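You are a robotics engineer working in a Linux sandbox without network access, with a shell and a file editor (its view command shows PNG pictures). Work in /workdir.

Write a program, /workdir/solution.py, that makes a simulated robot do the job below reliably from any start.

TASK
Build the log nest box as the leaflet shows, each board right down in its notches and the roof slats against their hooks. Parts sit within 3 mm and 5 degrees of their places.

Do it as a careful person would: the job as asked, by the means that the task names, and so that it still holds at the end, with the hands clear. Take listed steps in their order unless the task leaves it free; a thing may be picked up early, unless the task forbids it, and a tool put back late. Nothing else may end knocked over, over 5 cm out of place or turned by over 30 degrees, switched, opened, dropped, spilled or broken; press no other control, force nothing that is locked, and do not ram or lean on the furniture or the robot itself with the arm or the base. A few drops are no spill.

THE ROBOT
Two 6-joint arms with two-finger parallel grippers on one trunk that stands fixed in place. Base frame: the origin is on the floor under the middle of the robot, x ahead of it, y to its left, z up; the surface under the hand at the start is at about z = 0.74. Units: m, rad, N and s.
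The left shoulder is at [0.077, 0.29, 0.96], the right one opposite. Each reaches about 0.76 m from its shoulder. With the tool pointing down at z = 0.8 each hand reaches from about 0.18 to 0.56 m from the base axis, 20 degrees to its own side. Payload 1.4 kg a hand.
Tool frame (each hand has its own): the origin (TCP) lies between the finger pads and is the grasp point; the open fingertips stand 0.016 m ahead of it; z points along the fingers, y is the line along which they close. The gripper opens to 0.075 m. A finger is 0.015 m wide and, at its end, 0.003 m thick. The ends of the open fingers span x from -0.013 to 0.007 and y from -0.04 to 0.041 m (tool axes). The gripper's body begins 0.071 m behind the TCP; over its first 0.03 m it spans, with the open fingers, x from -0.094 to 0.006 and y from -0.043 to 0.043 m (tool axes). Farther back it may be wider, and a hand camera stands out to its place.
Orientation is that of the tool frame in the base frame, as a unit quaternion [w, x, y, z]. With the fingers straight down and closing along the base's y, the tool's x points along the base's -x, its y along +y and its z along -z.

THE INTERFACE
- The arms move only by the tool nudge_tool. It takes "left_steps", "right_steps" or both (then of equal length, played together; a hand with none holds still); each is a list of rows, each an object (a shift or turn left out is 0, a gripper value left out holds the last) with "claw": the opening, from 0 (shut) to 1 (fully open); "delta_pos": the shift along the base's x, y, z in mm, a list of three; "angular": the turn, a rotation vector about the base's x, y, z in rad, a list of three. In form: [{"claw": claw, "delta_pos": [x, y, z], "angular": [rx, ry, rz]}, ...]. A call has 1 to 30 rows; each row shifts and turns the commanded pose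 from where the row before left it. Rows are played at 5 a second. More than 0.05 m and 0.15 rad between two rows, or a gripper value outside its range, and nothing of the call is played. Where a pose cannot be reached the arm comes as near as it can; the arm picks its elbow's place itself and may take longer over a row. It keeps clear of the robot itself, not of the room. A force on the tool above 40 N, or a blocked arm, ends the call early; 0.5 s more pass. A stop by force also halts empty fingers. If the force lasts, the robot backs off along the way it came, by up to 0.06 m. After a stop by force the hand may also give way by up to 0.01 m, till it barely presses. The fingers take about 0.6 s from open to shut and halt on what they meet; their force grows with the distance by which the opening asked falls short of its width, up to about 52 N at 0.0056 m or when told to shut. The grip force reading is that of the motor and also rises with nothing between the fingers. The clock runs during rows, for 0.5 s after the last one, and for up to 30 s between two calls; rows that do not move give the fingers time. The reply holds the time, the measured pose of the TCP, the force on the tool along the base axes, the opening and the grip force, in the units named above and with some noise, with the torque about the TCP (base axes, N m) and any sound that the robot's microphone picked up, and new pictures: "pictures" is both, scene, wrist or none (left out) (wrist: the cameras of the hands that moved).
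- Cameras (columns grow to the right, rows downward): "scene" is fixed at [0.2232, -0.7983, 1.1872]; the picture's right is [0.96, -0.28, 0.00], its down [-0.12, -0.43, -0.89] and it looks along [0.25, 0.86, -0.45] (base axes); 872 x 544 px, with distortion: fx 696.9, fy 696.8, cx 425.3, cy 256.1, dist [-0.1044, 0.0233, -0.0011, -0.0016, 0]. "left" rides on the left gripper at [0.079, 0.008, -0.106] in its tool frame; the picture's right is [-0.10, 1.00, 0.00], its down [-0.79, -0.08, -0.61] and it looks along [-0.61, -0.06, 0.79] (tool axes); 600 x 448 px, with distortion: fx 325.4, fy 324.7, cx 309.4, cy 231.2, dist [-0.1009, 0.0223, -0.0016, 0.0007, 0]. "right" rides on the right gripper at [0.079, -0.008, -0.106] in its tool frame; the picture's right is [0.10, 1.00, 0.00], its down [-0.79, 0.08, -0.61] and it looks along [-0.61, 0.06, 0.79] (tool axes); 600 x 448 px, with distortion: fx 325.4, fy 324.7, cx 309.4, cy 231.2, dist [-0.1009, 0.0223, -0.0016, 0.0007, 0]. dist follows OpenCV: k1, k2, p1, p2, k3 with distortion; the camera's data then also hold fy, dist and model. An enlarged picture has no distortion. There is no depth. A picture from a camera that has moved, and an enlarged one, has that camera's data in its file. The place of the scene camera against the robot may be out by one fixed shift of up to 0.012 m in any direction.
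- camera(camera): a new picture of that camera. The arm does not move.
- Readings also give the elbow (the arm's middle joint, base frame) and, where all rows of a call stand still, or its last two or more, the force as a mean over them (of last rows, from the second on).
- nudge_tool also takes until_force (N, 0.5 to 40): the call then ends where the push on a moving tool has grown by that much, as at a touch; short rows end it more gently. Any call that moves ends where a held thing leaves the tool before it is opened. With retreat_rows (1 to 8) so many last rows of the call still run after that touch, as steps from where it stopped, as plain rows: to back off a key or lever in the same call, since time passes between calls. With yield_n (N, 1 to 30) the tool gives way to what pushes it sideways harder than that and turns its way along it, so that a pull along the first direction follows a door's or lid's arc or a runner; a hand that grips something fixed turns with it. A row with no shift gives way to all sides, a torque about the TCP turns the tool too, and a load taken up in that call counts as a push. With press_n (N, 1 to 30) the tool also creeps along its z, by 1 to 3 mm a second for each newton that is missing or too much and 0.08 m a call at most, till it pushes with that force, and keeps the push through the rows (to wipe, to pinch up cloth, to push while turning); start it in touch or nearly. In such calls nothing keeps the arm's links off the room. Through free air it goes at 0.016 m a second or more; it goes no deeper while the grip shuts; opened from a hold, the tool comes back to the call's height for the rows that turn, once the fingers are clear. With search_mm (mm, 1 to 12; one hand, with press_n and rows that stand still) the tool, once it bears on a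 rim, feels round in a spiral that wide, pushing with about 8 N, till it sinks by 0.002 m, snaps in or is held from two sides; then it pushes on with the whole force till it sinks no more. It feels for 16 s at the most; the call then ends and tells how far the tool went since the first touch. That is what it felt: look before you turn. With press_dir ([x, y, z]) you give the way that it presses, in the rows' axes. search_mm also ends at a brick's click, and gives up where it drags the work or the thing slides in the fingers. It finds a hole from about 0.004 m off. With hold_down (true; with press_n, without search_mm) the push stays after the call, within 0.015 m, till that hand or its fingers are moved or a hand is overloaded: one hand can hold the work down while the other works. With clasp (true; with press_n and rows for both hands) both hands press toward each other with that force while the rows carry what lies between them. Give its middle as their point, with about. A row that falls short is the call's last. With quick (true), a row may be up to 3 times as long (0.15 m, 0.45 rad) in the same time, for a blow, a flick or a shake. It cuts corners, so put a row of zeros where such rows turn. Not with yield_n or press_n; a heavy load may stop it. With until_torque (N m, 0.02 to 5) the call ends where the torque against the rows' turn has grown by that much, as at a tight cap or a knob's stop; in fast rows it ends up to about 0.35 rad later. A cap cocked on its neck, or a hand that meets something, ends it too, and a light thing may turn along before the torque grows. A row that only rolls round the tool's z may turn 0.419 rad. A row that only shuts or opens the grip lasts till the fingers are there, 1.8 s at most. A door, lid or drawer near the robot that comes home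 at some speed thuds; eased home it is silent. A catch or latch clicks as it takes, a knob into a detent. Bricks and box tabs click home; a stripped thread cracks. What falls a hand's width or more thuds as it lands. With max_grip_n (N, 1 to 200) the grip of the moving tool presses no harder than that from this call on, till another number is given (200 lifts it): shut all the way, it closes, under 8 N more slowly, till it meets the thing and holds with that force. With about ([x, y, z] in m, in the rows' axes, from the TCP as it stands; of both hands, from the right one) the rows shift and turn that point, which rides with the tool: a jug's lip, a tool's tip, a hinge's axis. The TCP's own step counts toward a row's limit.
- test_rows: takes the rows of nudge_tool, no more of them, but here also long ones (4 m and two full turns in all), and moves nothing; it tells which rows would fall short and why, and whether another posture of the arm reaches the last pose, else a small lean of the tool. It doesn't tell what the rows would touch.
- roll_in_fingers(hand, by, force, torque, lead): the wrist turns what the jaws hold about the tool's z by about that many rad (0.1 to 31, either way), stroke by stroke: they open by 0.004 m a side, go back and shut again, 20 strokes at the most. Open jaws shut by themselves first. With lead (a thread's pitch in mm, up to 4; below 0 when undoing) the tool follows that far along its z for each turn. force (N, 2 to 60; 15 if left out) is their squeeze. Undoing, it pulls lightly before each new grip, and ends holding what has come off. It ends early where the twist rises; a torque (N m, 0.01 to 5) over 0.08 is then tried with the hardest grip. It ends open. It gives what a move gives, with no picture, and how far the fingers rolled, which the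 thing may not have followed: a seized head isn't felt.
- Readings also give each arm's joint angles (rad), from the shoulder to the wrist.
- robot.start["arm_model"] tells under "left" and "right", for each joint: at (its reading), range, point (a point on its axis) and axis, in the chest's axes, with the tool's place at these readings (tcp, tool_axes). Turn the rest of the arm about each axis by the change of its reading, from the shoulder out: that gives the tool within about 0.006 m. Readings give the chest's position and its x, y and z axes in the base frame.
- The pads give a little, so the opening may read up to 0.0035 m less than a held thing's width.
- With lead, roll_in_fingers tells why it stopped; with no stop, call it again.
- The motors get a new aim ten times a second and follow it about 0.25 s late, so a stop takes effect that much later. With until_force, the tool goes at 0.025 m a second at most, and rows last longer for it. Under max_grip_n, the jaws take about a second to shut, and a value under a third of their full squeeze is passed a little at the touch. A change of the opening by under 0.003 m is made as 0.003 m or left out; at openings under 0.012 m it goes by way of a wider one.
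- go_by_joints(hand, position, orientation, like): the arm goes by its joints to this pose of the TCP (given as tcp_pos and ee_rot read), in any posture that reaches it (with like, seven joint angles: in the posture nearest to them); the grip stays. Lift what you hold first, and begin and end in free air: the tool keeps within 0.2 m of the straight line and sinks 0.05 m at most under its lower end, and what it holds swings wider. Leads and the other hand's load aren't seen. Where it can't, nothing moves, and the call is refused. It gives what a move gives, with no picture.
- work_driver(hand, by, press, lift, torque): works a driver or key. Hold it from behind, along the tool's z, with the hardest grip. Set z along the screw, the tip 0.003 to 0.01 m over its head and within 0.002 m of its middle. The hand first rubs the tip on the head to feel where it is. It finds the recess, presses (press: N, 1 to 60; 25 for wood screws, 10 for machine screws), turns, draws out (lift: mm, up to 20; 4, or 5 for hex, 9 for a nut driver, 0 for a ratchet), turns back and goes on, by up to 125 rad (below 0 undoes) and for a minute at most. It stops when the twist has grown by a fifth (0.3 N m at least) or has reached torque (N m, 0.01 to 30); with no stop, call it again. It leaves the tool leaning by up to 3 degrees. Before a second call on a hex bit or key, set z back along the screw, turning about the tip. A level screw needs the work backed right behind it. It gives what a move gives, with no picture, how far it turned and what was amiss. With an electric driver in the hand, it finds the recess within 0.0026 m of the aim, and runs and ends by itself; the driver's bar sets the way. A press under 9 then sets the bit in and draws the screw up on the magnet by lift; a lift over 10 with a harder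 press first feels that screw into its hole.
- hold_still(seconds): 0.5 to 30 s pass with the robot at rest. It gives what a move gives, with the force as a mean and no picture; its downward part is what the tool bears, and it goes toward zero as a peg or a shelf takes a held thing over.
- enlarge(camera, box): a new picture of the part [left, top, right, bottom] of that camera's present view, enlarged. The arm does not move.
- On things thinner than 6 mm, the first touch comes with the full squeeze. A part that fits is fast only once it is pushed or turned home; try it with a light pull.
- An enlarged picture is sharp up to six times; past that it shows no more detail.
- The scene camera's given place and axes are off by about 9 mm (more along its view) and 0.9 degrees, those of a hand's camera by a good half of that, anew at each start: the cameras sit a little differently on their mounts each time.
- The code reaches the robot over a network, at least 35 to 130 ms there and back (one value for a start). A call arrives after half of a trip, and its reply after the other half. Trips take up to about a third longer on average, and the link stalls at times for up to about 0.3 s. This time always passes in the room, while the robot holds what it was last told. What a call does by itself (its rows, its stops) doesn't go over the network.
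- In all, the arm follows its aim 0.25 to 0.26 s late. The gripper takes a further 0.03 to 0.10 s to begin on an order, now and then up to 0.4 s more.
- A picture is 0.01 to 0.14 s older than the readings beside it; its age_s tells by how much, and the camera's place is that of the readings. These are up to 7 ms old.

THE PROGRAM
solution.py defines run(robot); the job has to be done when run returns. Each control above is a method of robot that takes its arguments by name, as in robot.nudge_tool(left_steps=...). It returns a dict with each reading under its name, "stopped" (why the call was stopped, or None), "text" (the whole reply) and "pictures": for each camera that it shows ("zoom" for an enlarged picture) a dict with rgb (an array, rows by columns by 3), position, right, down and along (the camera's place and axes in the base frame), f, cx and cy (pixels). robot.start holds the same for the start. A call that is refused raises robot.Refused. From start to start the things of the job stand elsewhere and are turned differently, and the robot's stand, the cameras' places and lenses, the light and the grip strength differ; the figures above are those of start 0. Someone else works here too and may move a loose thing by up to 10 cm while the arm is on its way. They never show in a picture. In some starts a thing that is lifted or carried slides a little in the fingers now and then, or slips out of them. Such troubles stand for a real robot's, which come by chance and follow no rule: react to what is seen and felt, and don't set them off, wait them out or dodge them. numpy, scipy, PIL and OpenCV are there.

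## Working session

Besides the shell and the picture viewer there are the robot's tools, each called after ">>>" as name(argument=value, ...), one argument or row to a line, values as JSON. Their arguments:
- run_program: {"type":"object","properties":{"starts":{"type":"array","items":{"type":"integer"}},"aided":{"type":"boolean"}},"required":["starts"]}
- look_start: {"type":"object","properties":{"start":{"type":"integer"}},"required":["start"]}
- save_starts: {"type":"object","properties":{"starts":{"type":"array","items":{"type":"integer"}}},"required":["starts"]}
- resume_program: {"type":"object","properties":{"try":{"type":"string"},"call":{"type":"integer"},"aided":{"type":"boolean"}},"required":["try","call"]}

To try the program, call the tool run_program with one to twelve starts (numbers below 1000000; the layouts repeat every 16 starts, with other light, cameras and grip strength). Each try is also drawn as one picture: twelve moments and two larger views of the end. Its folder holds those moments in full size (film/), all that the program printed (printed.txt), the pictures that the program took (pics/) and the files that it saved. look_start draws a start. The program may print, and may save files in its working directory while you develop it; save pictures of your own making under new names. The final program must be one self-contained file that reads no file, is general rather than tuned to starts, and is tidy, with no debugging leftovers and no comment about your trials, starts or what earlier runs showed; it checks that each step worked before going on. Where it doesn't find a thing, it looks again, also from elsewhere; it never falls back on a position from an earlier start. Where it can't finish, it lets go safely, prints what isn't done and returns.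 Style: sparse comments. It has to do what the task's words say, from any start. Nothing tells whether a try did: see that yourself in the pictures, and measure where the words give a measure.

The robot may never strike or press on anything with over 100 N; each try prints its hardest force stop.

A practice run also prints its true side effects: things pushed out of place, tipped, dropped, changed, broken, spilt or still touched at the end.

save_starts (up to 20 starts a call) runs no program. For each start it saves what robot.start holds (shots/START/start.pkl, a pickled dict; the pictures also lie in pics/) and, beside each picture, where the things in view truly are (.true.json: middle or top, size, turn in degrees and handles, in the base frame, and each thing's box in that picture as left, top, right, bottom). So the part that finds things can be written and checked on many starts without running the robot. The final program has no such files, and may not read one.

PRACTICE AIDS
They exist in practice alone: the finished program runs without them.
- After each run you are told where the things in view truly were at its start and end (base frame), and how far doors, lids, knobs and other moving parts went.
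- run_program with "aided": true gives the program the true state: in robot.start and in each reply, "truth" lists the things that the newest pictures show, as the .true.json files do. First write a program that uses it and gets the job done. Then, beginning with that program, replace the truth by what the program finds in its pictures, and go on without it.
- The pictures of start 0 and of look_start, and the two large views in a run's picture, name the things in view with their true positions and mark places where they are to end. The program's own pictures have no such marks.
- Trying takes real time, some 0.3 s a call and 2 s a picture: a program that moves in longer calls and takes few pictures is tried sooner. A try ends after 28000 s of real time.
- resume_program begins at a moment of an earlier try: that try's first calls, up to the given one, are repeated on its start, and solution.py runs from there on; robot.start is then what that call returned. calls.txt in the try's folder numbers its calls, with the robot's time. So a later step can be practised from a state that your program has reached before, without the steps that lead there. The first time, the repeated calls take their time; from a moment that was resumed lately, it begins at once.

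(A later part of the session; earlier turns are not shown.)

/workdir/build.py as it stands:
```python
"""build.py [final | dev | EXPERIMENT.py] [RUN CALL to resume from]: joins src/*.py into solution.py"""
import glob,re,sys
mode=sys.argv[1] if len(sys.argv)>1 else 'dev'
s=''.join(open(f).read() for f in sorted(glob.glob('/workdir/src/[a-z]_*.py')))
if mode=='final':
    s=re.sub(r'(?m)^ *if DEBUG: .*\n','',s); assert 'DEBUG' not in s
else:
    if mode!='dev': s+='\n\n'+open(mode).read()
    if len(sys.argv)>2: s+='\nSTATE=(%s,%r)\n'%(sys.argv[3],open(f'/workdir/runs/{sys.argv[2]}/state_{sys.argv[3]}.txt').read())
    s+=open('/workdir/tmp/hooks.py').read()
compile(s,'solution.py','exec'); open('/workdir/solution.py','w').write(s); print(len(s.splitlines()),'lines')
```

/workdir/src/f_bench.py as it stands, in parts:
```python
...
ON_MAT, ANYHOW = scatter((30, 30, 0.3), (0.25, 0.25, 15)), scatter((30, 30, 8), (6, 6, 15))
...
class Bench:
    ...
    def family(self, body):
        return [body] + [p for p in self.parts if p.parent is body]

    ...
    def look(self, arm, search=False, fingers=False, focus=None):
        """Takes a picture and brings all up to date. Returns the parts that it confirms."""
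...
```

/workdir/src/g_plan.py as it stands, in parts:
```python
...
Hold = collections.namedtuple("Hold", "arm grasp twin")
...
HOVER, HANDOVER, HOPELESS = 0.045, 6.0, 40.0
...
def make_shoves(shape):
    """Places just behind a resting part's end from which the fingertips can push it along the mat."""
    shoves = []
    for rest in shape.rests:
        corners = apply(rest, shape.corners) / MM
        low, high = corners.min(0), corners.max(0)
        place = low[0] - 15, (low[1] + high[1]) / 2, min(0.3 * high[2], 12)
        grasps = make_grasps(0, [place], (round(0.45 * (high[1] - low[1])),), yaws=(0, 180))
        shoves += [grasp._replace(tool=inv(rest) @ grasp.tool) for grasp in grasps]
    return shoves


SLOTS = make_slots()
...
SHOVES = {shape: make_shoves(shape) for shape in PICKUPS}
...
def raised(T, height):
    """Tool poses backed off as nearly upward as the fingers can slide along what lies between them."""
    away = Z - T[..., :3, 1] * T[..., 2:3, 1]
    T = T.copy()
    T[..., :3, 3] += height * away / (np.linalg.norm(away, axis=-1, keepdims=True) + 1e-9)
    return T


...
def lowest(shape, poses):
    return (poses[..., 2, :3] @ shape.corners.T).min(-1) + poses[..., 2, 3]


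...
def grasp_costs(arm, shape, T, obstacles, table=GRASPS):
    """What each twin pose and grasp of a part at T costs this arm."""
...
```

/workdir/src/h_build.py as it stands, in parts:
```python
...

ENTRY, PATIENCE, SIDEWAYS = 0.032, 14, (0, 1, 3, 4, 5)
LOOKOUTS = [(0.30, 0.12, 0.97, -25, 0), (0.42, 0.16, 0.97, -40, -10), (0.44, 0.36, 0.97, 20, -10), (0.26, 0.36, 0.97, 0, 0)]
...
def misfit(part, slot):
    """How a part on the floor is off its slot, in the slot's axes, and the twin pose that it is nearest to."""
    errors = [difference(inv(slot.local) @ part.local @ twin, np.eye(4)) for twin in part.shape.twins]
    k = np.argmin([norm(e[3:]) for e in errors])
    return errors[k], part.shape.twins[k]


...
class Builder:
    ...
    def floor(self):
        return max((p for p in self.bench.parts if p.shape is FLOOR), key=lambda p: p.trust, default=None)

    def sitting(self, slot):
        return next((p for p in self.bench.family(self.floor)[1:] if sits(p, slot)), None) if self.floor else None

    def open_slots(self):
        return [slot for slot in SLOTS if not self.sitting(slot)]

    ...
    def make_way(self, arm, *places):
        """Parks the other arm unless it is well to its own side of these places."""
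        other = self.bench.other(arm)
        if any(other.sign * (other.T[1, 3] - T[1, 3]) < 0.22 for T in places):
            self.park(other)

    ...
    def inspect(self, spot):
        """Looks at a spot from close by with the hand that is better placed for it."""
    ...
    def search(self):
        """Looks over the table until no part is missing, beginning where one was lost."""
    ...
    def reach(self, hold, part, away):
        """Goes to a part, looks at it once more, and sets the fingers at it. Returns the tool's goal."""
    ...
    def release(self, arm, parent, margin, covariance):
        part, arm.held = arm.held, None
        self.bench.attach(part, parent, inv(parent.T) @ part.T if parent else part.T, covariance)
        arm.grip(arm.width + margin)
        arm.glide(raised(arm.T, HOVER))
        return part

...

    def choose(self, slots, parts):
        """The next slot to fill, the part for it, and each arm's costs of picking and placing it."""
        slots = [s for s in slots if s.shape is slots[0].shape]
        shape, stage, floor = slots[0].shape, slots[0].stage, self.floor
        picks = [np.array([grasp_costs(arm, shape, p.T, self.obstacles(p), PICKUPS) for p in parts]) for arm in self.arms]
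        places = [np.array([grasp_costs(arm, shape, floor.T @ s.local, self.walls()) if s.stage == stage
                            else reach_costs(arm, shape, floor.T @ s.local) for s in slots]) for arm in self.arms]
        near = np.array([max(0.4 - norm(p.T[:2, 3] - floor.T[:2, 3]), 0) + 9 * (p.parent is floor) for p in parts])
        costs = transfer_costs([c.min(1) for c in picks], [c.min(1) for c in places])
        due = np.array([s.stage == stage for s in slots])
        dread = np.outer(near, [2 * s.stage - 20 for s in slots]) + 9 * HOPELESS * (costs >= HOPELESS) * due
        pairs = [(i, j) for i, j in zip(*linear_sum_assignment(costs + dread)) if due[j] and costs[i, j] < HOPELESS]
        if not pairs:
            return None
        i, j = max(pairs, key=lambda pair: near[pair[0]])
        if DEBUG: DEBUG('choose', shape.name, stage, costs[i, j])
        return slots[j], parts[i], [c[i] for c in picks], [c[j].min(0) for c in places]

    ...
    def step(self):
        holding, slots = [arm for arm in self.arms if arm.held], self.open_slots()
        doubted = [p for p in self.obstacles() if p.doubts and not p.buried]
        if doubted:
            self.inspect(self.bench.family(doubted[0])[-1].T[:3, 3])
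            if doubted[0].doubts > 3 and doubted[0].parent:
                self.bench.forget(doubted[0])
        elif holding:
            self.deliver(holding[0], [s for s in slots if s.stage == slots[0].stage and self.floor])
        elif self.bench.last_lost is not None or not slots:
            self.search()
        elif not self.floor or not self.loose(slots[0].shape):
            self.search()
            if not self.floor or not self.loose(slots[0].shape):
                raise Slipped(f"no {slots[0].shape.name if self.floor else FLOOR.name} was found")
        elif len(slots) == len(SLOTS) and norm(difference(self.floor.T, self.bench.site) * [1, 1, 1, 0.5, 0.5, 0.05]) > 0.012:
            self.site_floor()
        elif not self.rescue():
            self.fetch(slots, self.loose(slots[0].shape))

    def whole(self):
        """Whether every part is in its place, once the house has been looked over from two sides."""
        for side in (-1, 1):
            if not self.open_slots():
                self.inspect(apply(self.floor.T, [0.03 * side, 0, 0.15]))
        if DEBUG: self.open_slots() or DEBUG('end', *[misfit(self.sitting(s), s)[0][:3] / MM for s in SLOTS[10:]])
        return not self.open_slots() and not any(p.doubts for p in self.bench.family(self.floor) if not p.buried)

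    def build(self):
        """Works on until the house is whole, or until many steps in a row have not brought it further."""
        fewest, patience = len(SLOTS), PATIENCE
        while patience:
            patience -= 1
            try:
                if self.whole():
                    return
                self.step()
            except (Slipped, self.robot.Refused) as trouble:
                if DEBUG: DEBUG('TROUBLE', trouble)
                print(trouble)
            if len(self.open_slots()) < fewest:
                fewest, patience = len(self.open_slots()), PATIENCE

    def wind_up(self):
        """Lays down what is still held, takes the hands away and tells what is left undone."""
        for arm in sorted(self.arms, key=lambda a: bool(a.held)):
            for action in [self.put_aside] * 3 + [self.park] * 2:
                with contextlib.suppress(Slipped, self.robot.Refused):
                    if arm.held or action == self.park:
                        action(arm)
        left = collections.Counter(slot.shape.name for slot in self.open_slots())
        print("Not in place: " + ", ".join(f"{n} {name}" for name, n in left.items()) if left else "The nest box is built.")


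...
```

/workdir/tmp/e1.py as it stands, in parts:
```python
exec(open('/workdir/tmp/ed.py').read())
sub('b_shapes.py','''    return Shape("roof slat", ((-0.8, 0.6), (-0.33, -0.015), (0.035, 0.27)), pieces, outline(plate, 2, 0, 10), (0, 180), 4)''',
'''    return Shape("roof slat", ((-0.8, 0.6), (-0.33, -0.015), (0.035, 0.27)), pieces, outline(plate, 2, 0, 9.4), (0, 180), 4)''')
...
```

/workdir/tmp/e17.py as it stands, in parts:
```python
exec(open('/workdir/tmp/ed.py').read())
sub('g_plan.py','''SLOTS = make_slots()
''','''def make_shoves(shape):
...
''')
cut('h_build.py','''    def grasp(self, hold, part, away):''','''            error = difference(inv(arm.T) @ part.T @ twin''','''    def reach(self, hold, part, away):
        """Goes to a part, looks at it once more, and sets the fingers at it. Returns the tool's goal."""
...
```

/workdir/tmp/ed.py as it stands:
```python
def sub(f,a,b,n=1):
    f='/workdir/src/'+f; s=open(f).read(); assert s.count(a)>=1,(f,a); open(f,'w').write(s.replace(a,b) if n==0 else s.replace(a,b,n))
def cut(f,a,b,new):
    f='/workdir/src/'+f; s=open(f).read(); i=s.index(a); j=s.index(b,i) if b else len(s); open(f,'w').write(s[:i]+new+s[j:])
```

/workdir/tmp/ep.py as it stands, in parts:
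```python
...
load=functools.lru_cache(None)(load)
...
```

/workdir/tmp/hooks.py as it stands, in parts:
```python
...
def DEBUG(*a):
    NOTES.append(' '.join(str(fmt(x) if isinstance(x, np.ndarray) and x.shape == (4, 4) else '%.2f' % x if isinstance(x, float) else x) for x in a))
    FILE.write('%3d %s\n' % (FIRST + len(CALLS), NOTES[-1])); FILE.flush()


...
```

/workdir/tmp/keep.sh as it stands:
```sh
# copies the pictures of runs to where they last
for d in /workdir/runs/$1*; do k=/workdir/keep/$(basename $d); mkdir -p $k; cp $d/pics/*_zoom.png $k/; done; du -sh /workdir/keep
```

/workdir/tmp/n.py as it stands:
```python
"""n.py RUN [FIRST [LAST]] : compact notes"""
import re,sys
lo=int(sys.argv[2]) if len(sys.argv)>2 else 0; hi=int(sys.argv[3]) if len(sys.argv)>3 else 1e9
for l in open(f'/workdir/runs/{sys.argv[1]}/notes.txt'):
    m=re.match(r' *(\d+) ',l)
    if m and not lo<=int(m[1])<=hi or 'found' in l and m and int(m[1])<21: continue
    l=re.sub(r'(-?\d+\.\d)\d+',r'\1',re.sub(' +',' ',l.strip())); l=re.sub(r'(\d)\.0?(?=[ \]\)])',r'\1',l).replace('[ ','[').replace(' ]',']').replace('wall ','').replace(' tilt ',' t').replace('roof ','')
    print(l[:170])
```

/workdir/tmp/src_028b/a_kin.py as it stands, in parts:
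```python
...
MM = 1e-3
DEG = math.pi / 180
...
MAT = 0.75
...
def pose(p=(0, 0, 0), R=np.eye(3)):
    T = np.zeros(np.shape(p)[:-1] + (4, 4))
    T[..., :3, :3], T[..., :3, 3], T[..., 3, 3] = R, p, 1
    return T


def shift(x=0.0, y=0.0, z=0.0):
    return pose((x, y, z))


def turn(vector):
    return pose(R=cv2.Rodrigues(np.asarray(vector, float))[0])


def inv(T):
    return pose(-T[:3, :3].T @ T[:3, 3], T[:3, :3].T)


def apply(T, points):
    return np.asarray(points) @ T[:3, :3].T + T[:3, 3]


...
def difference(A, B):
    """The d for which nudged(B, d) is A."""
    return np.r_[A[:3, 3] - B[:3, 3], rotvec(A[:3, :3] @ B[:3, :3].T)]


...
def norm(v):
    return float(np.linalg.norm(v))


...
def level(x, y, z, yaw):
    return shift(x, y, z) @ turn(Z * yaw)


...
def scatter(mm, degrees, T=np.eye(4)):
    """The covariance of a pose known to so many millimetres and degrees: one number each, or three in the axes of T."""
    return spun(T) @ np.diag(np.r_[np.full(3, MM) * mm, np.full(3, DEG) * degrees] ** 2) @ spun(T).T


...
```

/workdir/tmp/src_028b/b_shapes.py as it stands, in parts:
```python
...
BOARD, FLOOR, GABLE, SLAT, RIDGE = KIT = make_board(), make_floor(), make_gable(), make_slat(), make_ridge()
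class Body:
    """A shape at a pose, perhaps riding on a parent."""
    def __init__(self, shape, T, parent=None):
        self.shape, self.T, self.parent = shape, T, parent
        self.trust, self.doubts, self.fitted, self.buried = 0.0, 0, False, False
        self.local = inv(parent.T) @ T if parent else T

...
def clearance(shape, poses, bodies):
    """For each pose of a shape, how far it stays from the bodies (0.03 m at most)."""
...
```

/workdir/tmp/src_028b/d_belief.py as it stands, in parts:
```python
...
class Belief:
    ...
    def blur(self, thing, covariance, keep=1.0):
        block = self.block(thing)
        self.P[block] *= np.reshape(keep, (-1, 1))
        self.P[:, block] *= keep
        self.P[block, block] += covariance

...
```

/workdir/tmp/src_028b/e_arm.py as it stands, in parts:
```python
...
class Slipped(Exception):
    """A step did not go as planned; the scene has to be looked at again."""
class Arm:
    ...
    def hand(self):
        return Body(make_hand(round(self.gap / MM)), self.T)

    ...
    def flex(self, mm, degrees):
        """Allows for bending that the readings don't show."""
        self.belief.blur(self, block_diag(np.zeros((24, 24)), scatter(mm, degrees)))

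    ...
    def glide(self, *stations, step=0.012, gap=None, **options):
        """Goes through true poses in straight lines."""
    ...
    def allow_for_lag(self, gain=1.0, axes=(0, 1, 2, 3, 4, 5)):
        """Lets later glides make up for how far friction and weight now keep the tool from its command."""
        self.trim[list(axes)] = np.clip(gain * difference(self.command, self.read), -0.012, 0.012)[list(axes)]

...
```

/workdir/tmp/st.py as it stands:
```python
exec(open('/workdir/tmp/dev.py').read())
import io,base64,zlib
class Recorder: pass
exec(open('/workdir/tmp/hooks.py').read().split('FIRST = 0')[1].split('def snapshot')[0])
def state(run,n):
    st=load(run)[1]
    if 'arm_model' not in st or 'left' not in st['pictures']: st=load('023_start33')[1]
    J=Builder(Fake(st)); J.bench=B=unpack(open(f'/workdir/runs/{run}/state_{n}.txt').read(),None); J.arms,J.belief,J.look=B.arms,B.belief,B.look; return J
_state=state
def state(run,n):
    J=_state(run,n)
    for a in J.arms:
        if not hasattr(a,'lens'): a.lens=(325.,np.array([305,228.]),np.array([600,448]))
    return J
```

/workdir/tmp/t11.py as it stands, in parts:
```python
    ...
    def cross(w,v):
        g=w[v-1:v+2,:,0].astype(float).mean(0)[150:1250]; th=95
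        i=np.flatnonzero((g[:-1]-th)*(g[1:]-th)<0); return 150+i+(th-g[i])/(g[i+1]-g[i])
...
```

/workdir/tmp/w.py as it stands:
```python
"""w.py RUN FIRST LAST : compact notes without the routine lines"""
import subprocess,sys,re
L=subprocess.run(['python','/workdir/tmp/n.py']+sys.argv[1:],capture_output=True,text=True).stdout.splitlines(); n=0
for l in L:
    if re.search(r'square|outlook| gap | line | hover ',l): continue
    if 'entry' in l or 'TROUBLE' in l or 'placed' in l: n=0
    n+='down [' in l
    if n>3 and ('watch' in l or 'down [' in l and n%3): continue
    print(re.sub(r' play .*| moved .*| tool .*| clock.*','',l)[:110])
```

```bash
cd /workdir && python tmp/w.py 030_start48 | cut -c1-200
```

```text
356 choose slat 6 1.4
358 take right slat (271.9 -238.9 754.2 | 0.3 t0.1)
366 watch True [0.2 0 -0.1 0.3 -0.2 -0]
369 watch True [0 0 0 -0 0 -0]
369 entry True [0.5 1.1 33.3]
375 watch True [0.1 0.1 0.4 0 0.1 -0]
375 down [-1.2 2.9 1.2] [0.2 0 0.2]
379 watch True [0 -0 0.2 0.1 -0 -0]
379 down [3 2.5 4.2] [0.3 -0.5 -0.2]
383 watch True [0 0 0.3 0 0 -0]
383 down [0 3.7 1.1] [-0.1 0 -0.2]
387 watch True [-0.2 0.1 0.1 0 -0.1 0]
387 placed [-2.5 0.7 0.9] [-0 0.2 0.1] 0 (380.1 12.6 749.5 | -97.6 t0.1)
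387 inspect [441.5 -157.7 754.3] right (466.7 -191.6 870.2 | 129.4 t18.4)
390 shove 1.6 0.0
392 take right slat (432.7 -195.5 754 | -1.7 t0)
398 choose slat 7 6.7
400 take right slat (441 -157.2 754.4 | 0.2 t0.1)
412 set down (426.2 -275.4 754.1 | -0.1 t0.4) (425 -275 754 | 0 t0)
412 choose slat 7 3.1
415 take left slat (359.7 -194.9 753.8 | -1.4 t0.1)
424 watch True [-0.4 0.1 0.3 -0.2 -0.2 -0]
427 watch True [0 0 -0 -0 -0 -0]
427 entry True [1.4 -0.5 35.6]
432 watch True [0 -0.6 0.1 -0.2 -0.2 0]
432 down [1.4 -1.5 0.9] [0 -0.3 -0.6]
436 watch True [-0.3 0.4 0.6 -0.1 0.1 0]
436 placed [0.4 0.5 0.9] [0.4 0.1 0.2] 0 (379.6 13.1 749.5 | -97.4 t0.1)
436 choose slat 7 0.3
438 take right slat (426.3 -275.2 754.1 | -0.1 t0.2)
448 watch True [-0.6 0 0.9 0.5 0.6 0.1]
451 watch True [-0.1 0 0.1 0 0 0]
451 entry True [-0.9 3.8 35.5]
458 watch True [-0.3 0.1 0 -0 0.1 -0.1]
458 down [-0.1 2.3 0.9] [0.3 0.1 0.4]
462 watch True [-0.1 -0.1 0.1 -0.4 0.1 0]
462 placed [-1.2 0.4 1.1] [-0.2 0.4 0.2] 0 (379.7 13.4 749.5 | -97.6 t0.1)
462 choose ridge 8 0.7
465 take left ridge (233.1 16.9 750.6 | -89.7 t0.2)
473 watch True [0 0 -0.3 -0.1 0 -0]
476 watch True [0.2 -0 -0.5 0 0 -0]
476 entry True [0.8 -0.7 29]
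483 watch True [0 -0 -0 -0 0.1 0]
483 down [-0.1 0.9 11.5] [-0.6 -0 -0.2]
487 watch True [0 0.1 -0 -0 0.3 -0.1]
487 down [0.6 -0.7 10] [-0.2 1.4 0.1]
490 refind ridge (379.4 11.9 925.4 | -7.2 t4) 70.6 92.9 0.4 [-3.5 0.4 -0.7]
490 refind ridge (379.3 11.9 925.4 | -7.2 t4) 70.1 92.9 0.4 [-3.6 0.5 -0.7]
490 refind ridge (379.4 11.8 925.4 | -7.2 t3.9) 70.8 92.9 0.4 [-3.5 0.4 -0.7]
491 watch True [0.9 0.2 -0.2 -0 0.2 -0.2]
491 down [-0.7 -0.5 15.8] [0.1 4.1 -0.1]
494 refind ridge (383.3 9 924.6 | -7.9 t4.1) 73.3 96.2 0.4 [-2.5 0.3 -1.1]
494 refind ridge (383.3 9.1 924.6 | -7.9 t4.1) 73.3 96.2 0.4 [-2.6 0.3 -1.1]
494 refind ridge (383.4 9 924.6 | -7.9 t4) 73 96.2 0.4 [-2.5 0.3 -1.1]
495 watch True [-0.3 -0.3 0 -0.1 0 0.5]
503 down [-2 0.2 9.4] [0.4 -0.6 -0.2]
506 refind ridge (379.7 11.4 923.3 | -6.8 t5.5) 63.9 92.3 0.4 [-4.2 0.3 -1.7]
506 refind ridge (379.6 11.4 923.3 | -6.8 t5.6) 63.8 92.3 0.4 [-4.4 0.3 -1.6]
506 refind ridge (379.6 11.5 923.3 | -6.7 t5.5) 63.7 92.7 0.4 [-4.3 0.4 -1.6]
509 TROUBLE the ridge would not go down
514 watch True [-0.1 -0 -0.5 -0.1 0.1 -0]
517 watch True [-0 0 -0 -0 0 0]
517 entry True [-0.7 0.9 28]
523 watch True [0.1 0.3 -0 -0 0.2 -0]
523 down [3.8 0.4 9.3] [-0.4 0 0]
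527 watch True [-0.3 -0 0 0 -0 0]
527 down [-1.4 0.4 1.9] [0.3 0.4 0]
534 watch True [0.2 -0.2 -0.4 -0.3 0 -0]
534 placed [0.5 -0.1 1.6] [0 0 0.6] 0 (379.9 13.2 749.5 | -97.6 t0.1)
534 inspect [383.7 42.6 899.5] left (382.8 95.7 988.8 | -99.2 t27.3)
537 inspect [375.7 -17 899.4] left (385 25.2 994.5 | -103.3 t21.3)
539 end [-0 2.7 0.8] [0.5 1.2 0.7] [1.5 0.4 1.1] [-2.2 0.4 1] [2.5 0.3 1.1] [-3.2 0.3 0.9] [0.6 -0 1.5]
```

```bash
cd /workdir && sh tmp/keep.sh 030; cat tmp/ev.py; cat tmp/dev.py | head -60; ls runs/028_start49 | grep -v state_; cat tmp/pk.py
```

```text
1.9G	/workdir/keep
"""ev.py [patch code] : in-hand errors against the truth; the belief runs on from step to step while the replay holds"""
exec(open('/workdir/tmp/ep.py').read())
import multiprocessing as mp
RUNS=[('027_start43',400),('027_start46',286),('027_start47',459),('027_start38',460),('027_start41',415)]
for a in sys.argv[1:]: exec(a)
def follow_log(run,last):
    """replays the looks and grips of a run by its notes"""
    d,start,calls=load(run); S=[n for n in states(run) if n<last]; out=[]; fits=[]; J=None; cut=0
    for n,nxt in zip(S,S[1:]+[None]):
        rows={}; keep=[None]; end=[n]
        def hook(J,arm,v,i,truth):
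            end[0]=i; w=next((a for a in J.arms if a.held),None)
            if v.f>400: t=np.sum(Edges(v,J.bench.parts,J.bench.surroundings(v)).tally(),1); fits.append((run,i,t[1]/t[0]))
            else: keep[0]=(i,truth)
            if w and w.held.shape is not FLOOR and J.floor and norm(w.held.T[:2,3]-J.floor.T[:2,3])<.1:
                e=error(J,w.held,keep[0][1])
                if e is not None:
                    R=w.held.T[:3,:3]; R=R*np.sign([R[:,0]@w.T[:3,0],R[:,1]@w.T[:3,1],R[2,2]])
                    rows[keep[0][0]]=(run,i,w.held.shape.name,min(len(rows)-(keep[0][0] in rows),3),e@R/MM)
        J=state(run,n); m=episode(run,n,hook,J); cut+=bool(m); out+=rows.values()
    return out,fits,cut
res=mp.Pool(2).starmap(follow_log,RUNS); rows=[o for r in res for o in r[0]]; fits=[o for r in res for o in r[1]]; pickle.dump((rows,fits),open('/workdir/tmp/ev.pkl','wb'))
print('cut short',sum(r[2] for r in res),'watch fit',len(fits),np.percentile([f[2] for f in fits],[2,10,50,90]))
for name in ('wall board','gable','roof slat'):
    for k in range(4):
        E=np.array([r[4] for r in rows if r[2]==name and r[3]==k])
        if len(E): print(name,['hover','entry','down','peck'][k],len(E),'mean',E.mean(0),'sd',E.std(0),'max',abs(E).max(0))
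import glob,pickle,json,time,sys
DEBUG=None;VERBOSE=False
for f in sorted(glob.glob('/workdir/src/[a-y]_*.py')): exec(compile(open(f).read(),f,'exec'))
np.set_printoptions(precision=2,suppress=True,linewidth=170)
def draw(view,bodies,sc=2,wire=False,gamma=.7):
    im=cv2.resize((255*(view.rgb[...,::-1]/255.)**gamma).astype(np.uint8),None,fx=sc,fy=sc,interpolation=cv2.INTER_CUBIC)
    if not bodies: return im
    e=Edges(view,list(bodies))
    if len(e.owner):
        px=view.project(e.points())[0]
        e.match(3); m,b=e.residuals(1.0)
        for p,bb in zip(px,b):
            cv2.circle(im,tuple(np.round(((p+.5)*sc-.5)*16).astype(int)),int(1.1*16),(0,255,0) if bb>.3 else (255,0,255),-1,cv2.LINE_AA,4)
    for b in bodies if wire else []:
        px,d=view.project(apply(b.T,b.shape.edges))
        for (a,c),dd in zip(px,d):
            if dd.min()>.01: cv2.line(im,tuple(np.round(((a+.5)*sc-.5)*16).astype(int)),tuple(np.round(((c+.5)*sc-.5)*16).astype(int)),(255,255,0),1,cv2.LINE_AA,4)
    return im
def mont(ims,nc,out='/workdir/tmp/a.png',maxw=1800):
    h=max(i.shape[0] for i in ims); w=max(i.shape[1] for i in ims); nr=(len(ims)+nc-1)//nc
    M=np.zeros((nr*h,nc*w,3),np.uint8)
    for k,i in enumerate(ims): M[k//nc*h:k//nc*h+i.shape[0],k%nc*w:k%nc*w+i.shape[1]]=i
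    if M.shape[1]>maxw: M=cv2.resize(M,None,fx=maxw/M.shape[1],fy=maxw/M.shape[1],interpolation=cv2.INTER_AREA)
    cv2.imwrite(out,M)
def tcp(r,h):
    e=r[h+'_ee_rot']; return pose(r[h+'_tcp_pos'],Rotation.from_quat([*e[1:],e[0]]).as_matrix())
def fmt(T): return '(%.1f %.1f %.1f | %.1f tilt %.1f)'%(*(T[:3,3]*1000),heading(T)/DEG,math.acos(min(1,abs(T[2,2])))/DEG)
def show(*a): print(*[fmt(x) if isinstance(x,np.ndarray) and x.shape==(4,4) else '%.2f'%x if isinstance(x,float) else x for x in a])
def load(run):
    d=f'/workdir/runs/{run}'; start,calls=pickle.load(open(d+'/log.pkl','rb'))
    return d,start,calls
def picture(d,calls,i):
    p=dict(calls[i][2]['pictures']['zoom']); p['rgb']=cv2.imread(sorted(glob.glob(d+'/pics/*_zoom.png') or glob.glob(d.replace('runs','keep')+'/*_zoom.png'),key=lambda f:int(f.split('/')[-1].split('_')[0]))[sum(c[0]=='enlarge' for c in calls[:i])])[...,::-1].copy(); return p
class Fake:
    Refused=ValueError
    def __init__(s,start): s.start=start
    def enlarge(s,**k): return {'pictures':{'zoom':s.pic}}
class Replay:
    """plays back a run's replies, whatever is asked"""
    Refused=ValueError
    def __init__(s,run): s.d,s.start,s.calls=load(run); s.i=0
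    def __getattr__(s,name):
        def call(**k):
            if s.i>=len(s.calls): raise EOFError
            c=s.calls[s.i]; assert c[0]==name,(s.i,c[0],name)
            r=dict(c[2])
            if name=='enlarge': r['pictures']={'zoom':picture(s.d,s.calls,s.i)}
            s.i+=1; return r
        return call
calls.txt
film
film.png
log.pkl
notes.txt
pics
printed.txt
solution.py
"""pk.py NNN : the placements that needed more than one touch"""
import re,sys,glob,numpy as np
v=lambda l:np.array(re.search(r'\[([^\]]*)\]',l)[1].split(),float)
f1=lambda a:'('+' '.join('%.1f'%x for x in a)+')'
ALL={}
for f in sorted(glob.glob(f'/workdir/runs/{sys.argv[1]}*/notes.txt')):
    seq=[];kind=''
    for l in open(f):
        if ' take ' in l: kind=l.split('(')[0].split()[-1]; side=l.split()[2][0]
        if 'entry' in l: seq=[v(l)]; at=l.split()[0]
        if 'down [' in l: seq.append(v(l))
        if ('placed' in l or 'go down' in l) and len(seq)>1:
            ALL.setdefault(kind,[]).append(np.r_[seq[0],seq[1]])
            if len(seq)>2 and len(sys.argv)<3: print(f.split('start')[1].split('/')[0],at,side,kind,len(seq)-1,*map(f1,seq[:5]))
            seq=[]
for k,a in ALL.items(): print(k,len(a),'entry/down mean',f1(np.mean(a,0)),'sd',f1(np.std(a,0)))
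```

```bash
cd /workdir && cat tmp/ep.py; OMP_NUM_THREADS=1 python - <<'EOF'
exec(open('/workdir/tmp/dev.py').read())
d,start,calls=load('028_start49')
for c in calls[::-1]:
    if 'truth' in c[2] and c[0]=='enlarge':
        for t in c[2]['truth'][:1]+c[2]['truth'][-5:]: print(t)
        break
print(calls[-1][2].keys())
EOF
```

```text
"""episode(run, n, hook): replays one step from a snapshot with the present src"""
exec(open('/workdir/tmp/st.py').read())
load=functools.lru_cache(None)(load)
def states(run): return sorted(int(f.split('_')[-1][:-4]) for f in glob.glob(f'/workdir/runs/{run}/state_*'))
find_route=lambda arm,goal,*a:[goal]
plain_view,plain_look=Arm.view,Bench.look
def episode(run,n,hook,J=None):
    d,start,calls=load(run); J=J or state(run,n); at=[n]; f=Fake(start); last=[None]
    def kind(i):
        if i>=len(calls): raise EOFError
        c=calls[i]
        if c[0]=='enlarge': return 'look'
        rows=next(v for k,v in c[1].items() if 'steps' in k)
        return 'grip' if len(rows)==1 and 'claw' in rows[0] and norm(rows[0]['delta_pos'])<1e-6 else 'move'
    def advance():
        c=calls[at[0]]; arm=J.arms['right_steps' in c[1]]; arm.gap=c[2][arm.side+'_finger_gap']; arm.sense(arm.reading(c[2])); arm.command=arm.read; at[0]+=1
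    def play(s,poses,gap=None,**k):
        while kind(at[0])=='move': advance()
    def grip(s,gap,**k):
        play(s,[])
        if kind(at[0])!='grip': raise EOFError
        advance()
    def view(s,spot=None):
        play(s,[])
        if kind(at[0])!='look' or calls[at[0]][1]['camera']!=s.side: raise EOFError
        s.robot=f; f.pic=picture(d,calls,at[0]); at[0]+=1; last[0]=plain_view(s); return last[0]
    def look(arm,*a,**k):
        r=Bench.look(J.bench,arm,*a,**k); hook(J,arm,last[0],at[0],calls[at[0]-1][2].get('truth')); return r
    def watch(arm,*a,**k):
        r=Bench.watch(J.bench,arm,*a,**k); hook(J,arm,last[0],at[0],calls[at[0]-1][2].get('truth')); return r
    Arm.play,Arm.grip,Arm.view,J.look,J.bench.watch=play,grip,view,look,watch
    try: J.step()
    except EOFError: return 'diverged at %d'%at[0]
    except Slipped as e: return str(e)
def centre(p): return apply(p.T,(p.shape.low+p.shape.high)/2)
def error(J,p,truth):
    fl=[np.array(t['centre']) for t in truth if 'floor' in t['name']]; c=[np.array(t['centre']) for t in truth if p.shape.name in t['name']]
    if not fl or not c or not J.floor: return None
    e=min((centre(p)-centre(J.floor)-(k-fl[0]) for k in c),key=norm)
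    return e if norm(e)<.012 else None
{'name': 'nest box floor', 'centre': [0.405, 0.004, 0.767], 'size': [0.164, 0.164, 0.035], 'yaw': -91.0, 'tilt': 0, 'foot_top_z': [0.75, 0.785]}
{'name': 'entrance gable', 'centre': [0.457, 0.003, 0.896], 'size': [0.161, 0.012, 0.063], 'yaw': 89.0, 'tilt': 0, 'foot_top_z': [0.865, 0.928]}
{'name': 'plain gable', 'centre': [0.353, 0.005, 0.896], 'size': [0.161, 0.012, 0.063], 'yaw': 89.0, 'tilt': 0, 'foot_top_z': [0.865, 0.928]}
{'name': 'green roof slat', 'centre': [0.404, 0.062, 0.895], 'size': [0.038, 0.152, 0.014], 'yaw': 89.0, 'tilt': 35, 'foot_top_z': [0.878, 0.912]}
{'name': 'green roof slat', 'centre': [0.405, -0.054, 0.895], 'size': [0.038, 0.152, 0.014], 'yaw': -91.0, 'tilt': 35, 'foot_top_z': [0.878, 0.912]}
{'name': 'green roof slat', 'centre': [0.405, -0.023, 0.917], 'size': [0.038, 0.152, 0.014], 'yaw': -91.0, 'tilt': 35, 'foot_top_z': [0.9, 0.933]}
dict_keys(['stopped', 'text', 'clock', 'left_tcp_pos', 'left_ee_rot', 'left_force', 'left_torque', 'left_finger_gap', 'left_grip_force', 'left_joint angles', 'left_elbow', 'right_tcp_pos', 'right_ee_rot', 'right_force', 'right_torque', 'right_finger_gap', 'right_grip_force', 'right_joint angles', 'right_elbow', "left joints allow a turn about the tool's z of", 'chest position', 'chest axes', 'truth', 'pictures'])
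```

```bash
cd /workdir && cat > tmp/fin.py <<'EOF'
"""fin.py NNN... : final true errors against the floor (mm), in slot axes, for the top boards, gables and slats; belief for the ridge"""
exec(open('/workdir/tmp/dev.py').read())
import re
def final(truth):
    fl=next(t for t in truth if 'floor' in t['name'])
    F=level(*fl['centre'][:2],0.75,fl['yaw']*DEG)
    cs=[(s,apply(s.local,(s.shape.low+s.shape.high)/2)) for s in SLOTS]
    for it in range(2):
        E={}
        for t in truth:
            c=apply(inv(F),t['centre']); o=[(norm(c-p),k,c-p,p) for k,(s,p) in enumerate(cs) if s.shape.name in t['name']]
            if o: _,k,e,p=min(o,key=lambda a:a[0]); E[k]=(e,p,t)
        low=[(e,p) for k,(e,p,t) in E.items() if k<4 and norm(e)<.004]
        if it==0 and low: F=F@turn(Z*np.clip(np.mean([np.cross(p,e)[2]/norm(p[:2])**2 for e,p in low]),-.5*DEG,.5*DEG))@shift(*np.clip(np.mean([e for e,p in low],0)[:2]*.5,-.0005,.0005))
    return {k:e@SLOTS[k].local[:3,:3]/MM for k,(e,p,t) in E.items()}
if __name__=='__main__':
    for a in sys.argv[1:]:
        for d in sorted(glob.glob(f'/workdir/runs/{a}*')):
            run=d.split('/')[-1]; calls=load(run)[2]; T=[c[2]['truth'] for c in calls if c[0]=='enlarge' and 'truth' in c[2]]
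            if not T: continue
            E=final(max(T[-2:][::-1],key=len)); end=[l for l in open(d+'/notes.txt') if ' end ' in l]
            B=[np.array(v.split(),float) for v in re.findall(r'\[([^\]]*)\]',end[-1])] if end else []
            f=lambda v:'(%.1f %.1f %.1f)'%tuple(v)
            print(run[4:],len(E),'boards %.1f'%max(norm(e) for k,e in E.items() if k<10),'max %.1f'%max(map(norm,E.values())),*[f(E[k]) for k in sorted(E) if k>=10],'| bel',*['%.1f'%b[0] for b in B[2:-1]],*map(f,B[-1:]))
EOF
OMP_NUM_THREADS=1 python tmp/fin.py 028 030
```

```text
start38 15 boards 1.5 max 1.5 (0.5 -0.0 -0.4) (0.5 -1.0 -0.4) (-1.0 -0.5 0.2) (0.0 0.3 -0.4) (0.0 0.3 -0.1) | bel -1.8 -0.4 -1.0 0.5 (0.0 0.7 1.2)
start43 15 boards 1.4 max 1.4 (0.0 1.3 -0.4) (-0.3 0.3 -0.4) (0.6 -0.2 -0.0) (-0.1 -0.0 -0.1) (0.3 -0.4 0.4) | bel -0.5 1.0 -0.4 1.6 (-1.0 -0.3 1.4)
start46 15 boards 1.2 max 1.6 (0.4 -0.1 -0.4) (0.4 -0.1 -0.4) (0.3 -0.8 0.4) (1.6 -0.2 0.0) (0.9 0.6 -0.3) | bel -0.1 1.6 -1.2 0.7 (-1.2 -0.3 1.4)
start47 15 boards 1.6 max 1.6 (-1.3 0.5 -0.4) (-1.4 -0.2 -0.4) (-0.0 0.7 -0.6) (-1.1 -0.6 0.3) (0.4 -1.2 1.0) | bel -0.6 -0.7 -0.1 0.6 (-0.2 0.7 1.5)
start48 14 boards 1.0 max 257.7 (0.2 -0.4 -0.4) (1.2 -0.2 -0.4) (-74.2 -246.8 4.2) (0.6 0.5 -0.5) | bel
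start49 15 boards 0.8 max 2.1 (-0.0 0.0 -0.4) (0.0 -0.0 -0.4) (1.1 -0.1 -0.1) (2.1 -0.1 -0.1) (0.5 -0.1 0.2) | bel -0.2 1.6 -0.1 0.9 (-0.6 -0.0 1.6)
start50 15 boards 1.5 max 1.5 (-0.7 0.7 -0.4) (0.2 0.7 -0.4) (1.1 0.3 -0.4) (0.2 -0.8 0.5) (1.2 0.6 -0.3) | bel 0.7 0.6 1.5 0.5 (-0.2 -0.2 1.3)
start51 15 boards 1.6 max 1.6 (0.6 0.7 -0.4) (0.3 0.6 -0.4) (-0.8 -0.9 0.5) (-1.1 -0.1 -0.1) (-0.9 0.7 -0.4) | bel -0.8 -1.4 -0.3 -0.5 (0.6 -0.1 1.3)
start52 15 boards 1.7 max 3.0 (-1.6 0.2 -0.4) (0.4 0.1 -0.4) (0.0 0.0 -0.1) (2.9 -0.8 0.4) (-1.3 0.8 -0.4) | bel 2.2 0.2 1.7 -0.3 (-0.2 -0.6 1.5)
start53 15 boards 1.1 max 1.1 (0.3 0.1 -0.4) (0.4 0.1 -0.4) (-0.4 0.0 -0.2) (-0.6 -0.2 -0.0) (-1.1 0.0 0.1) | bel -0.8 0.3 -0.7 -0.5 (-0.5 -0.6 1.3)
start54 15 boards 1.3 max 1.7 (0.8 1.1 -0.4) (1.3 1.1 -0.4) (0.8 -0.5 0.2) (-0.4 0.3 -0.4) (-1.2 0.4 -0.1) | bel -0.7 0.9 -1.5 -0.1 (-0.7 0.5 1.4)
start55 15 boards 0.9 max 2.2 (1.0 -0.5 -0.4) (1.0 -0.6 -0.4) (-1.9 -0.9 0.5) (-0.8 -0.1 -0.1) (0.9 -1.0 0.8) | bel -0.8 -1.8 0.0 0.8 (0.7 0.3 1.4)
start48 15 boards 1.9 max 2.8 (-0.4 0.2 -0.4) (2.1 0.5 -0.4) (1.0 -1.1 0.7) (0.3 0.2 -0.3) (2.6 -0.7 0.6) | bel 1.5 -2.3 2.5 -3.2 (0.6 -0.1 1.6)
```

```bash
cd /workdir && cat > tmp/e18.py <<'EOF'
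exec(open('/workdir/tmp/ed.py').read())
sub('g_plan.py','''(round(0.45 * (high[1] - low[1])),), yaws''','''(round(0.45 * (high[1] - low[1])), 0), yaws''')
sub('g_plan.py','''from which the fingertips can push it along the mat.''','''from which the fingertips can push it along.''')
sub('h_build.py','''    def choose(self, slots, parts):''','''    def tap(self, slot):
        """Pushes in the end of a slat that sticks out, a little at a time."""
        part, walls = self.sitting(slot), self.walls()
        error, twin = misfit(part, slot)
        twin = twin @ SLAT.twins[int(error[0] > 0)]
        costs = np.sum([[grasp_costs(arm, SLAT, part.T @ twin @ shift(way), obstacles, SHOVES)[0] for arm in self.arms]
                        for way, obstacles in ((0, self.obstacles()), (0.008, walls))], 0)
        part.taps += 1
        if np.isinf(costs.min()):
            raise Slipped("a roof slat's end is out of reach")
        a, g = np.unravel_index(costs.argmin(), costs.shape)
        arm, toward = self.arms[a], (part.T @ twin)[:3, 0]
        self.make_way(arm, part.T)
        tool = self.reach(Hold(arm, SHOVES[SLAT][g], twin), part, raised)
        way = clearance(arm.hand.shape, [tool], [part])[0] - 0.002
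        for _ in range(10):
            tool = pose(way * toward) @ tool
            arm.allow_for_lag(0.8)
            arm.glide(tool, step=0.004)
            self.belief.blur(part, scatter((1.5, 0.2, 0.1), 0.1, part.local))
            arm.flex(0.3, 0.1)
            self.look(arm)
            left = (self.floor.T @ slot.local - part.T)[:3, 3] @ toward
            if DEBUG: DEBUG('  tap', left / MM, clearance(arm.hand.shape, [arm.T], [part])[0] / MM, difference(arm.T, tool)[:3] @ (part.T @ twin)[:3, :3] / MM)
            if left < 0.0008:
                break
            way = min(0.7 * left, 0.0015)
        arm.glide(pose(-0.006 * toward) @ tool, raised(pose(-0.008 * toward) @ tool, HOVER))

    def choose(self, slots, parts):''')
cut('h_build.py','''    def whole(self):''','''    def build(self):''','''    def jutting(self):
        slats = [(self.sitting(slot), slot) for slot in SLOTS if slot.shape is SLAT]
        return [slot for part, slot in slats if part and abs(misfit(part, slot)[0][0]) > (1.6 + 0.3 * part.taps) * MM]

    def whole(self):
        """Whether every part is in its place, once the house has been looked over from two sides."""
        for side in (-1, 1):
            if not self.open_slots():
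                for part in self.bench.family(self.floor):
                    if part.shape is SLAT and side < 0:
                        self.belief.blur(part, scatter((1, 0.3, 0.2), 0.1, part.local))
                self.inspect(apply(self.floor.T, [0.03 * side, 0, 0.15]))
        if DEBUG: self.open_slots() or DEBUG('end', *[misfit(self.sitting(s), s)[0][:3] / MM for s in SLOTS[10:]])
        return not (self.open_slots() or self.jutting() or any(p.doubts for p in self.bench.family(self.floor) if not p.buried))

''')
sub('h_build.py','''        elif self.bench.last_lost is not None or not slots:
            self.search()
''','''        elif not slots:
            for slot in self.jutting():
                self.tap(slot)
        elif self.bench.last_lost is not None:
            self.search()
''')
sub('b_shapes.py','''self.trust, self.doubts, self.fitted, self.buried = 0.0, 0, False, False''','''self.trust, self.doubts, self.taps, self.fitted, self.buried = 0.0, 0, 0, False, False''')
EOF
python tmp/e18.py && cat > tmp/exp20.py <<'EOF'
Body.taps = 0
EOF
ls runs/030_start48/ | grep state; ls runs/028_start52 | grep state | sort -t_ -k2 -n | tail -3;  python build.py tmp/exp20.py 030_start48 509
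```

```text
state_356.txt
state_387.txt
state_398.txt
state_412.txt
state_436.txt
state_462.txt
state_509.txt
state_435.txt
state_456.txt
state_497.txt
2218 lines
```

```bash
cd /workdir && cat > tmp/e19.py <<'EOF'
exec(open('/workdir/tmp/ed.py').read())
sub('h_build.py','''> (1.6 + 0.3 * part.taps) * MM]''','''> JUT + 0.3 * MM * part.taps]''')
sub('h_build.py','''ENTRY, PATIENCE, SIDEWAYS = 0.032, 14,''','''ENTRY, JUT, PATIENCE, SIDEWAYS = 0.032, 0.0016, 14,''')
sub('h_build.py','''            except (Slipped, self.robot.Refused) as trouble:
                if DEBUG: DEBUG('TROUBLE', trouble)
''','''            except Exception as trouble:
                if DEBUG: DEBUG('TROUBLE', trouble if isinstance(trouble, Slipped) else print('BUG') or traceback.format_exc())
''')
cut('h_build.py','''    def wind_up(self):''','''        left = collections.Counter''','''    def lower(self, arm):
        """Brings what the hand holds straight down onto whatever is under it."""
        height = lowest(arm.held.shape, arm.held.T) - MAT
        arm.glide(shift(z=-height) @ arm.T, step=0.006, until_force=15)
        self.release(arm, None, 0.016, ANYHOW)

    def wind_up(self):
        """Lays down what is still held, takes the hands away and tells what is left undone."""
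        for arm in sorted(self.arms, key=lambda a: bool(a.held)):
            for action in [self.put_aside] * 3 + [self.lower] + [self.park] * 2:
                with contextlib.suppress(Exception):
                    if arm.held or action == self.park:
                        action(arm)
''')
EOF
python tmp/e19.py && echo "JUT = 0.001" > tmp/exp20.py && python build.py tmp/exp20.py
```

```text
2222 lines
```

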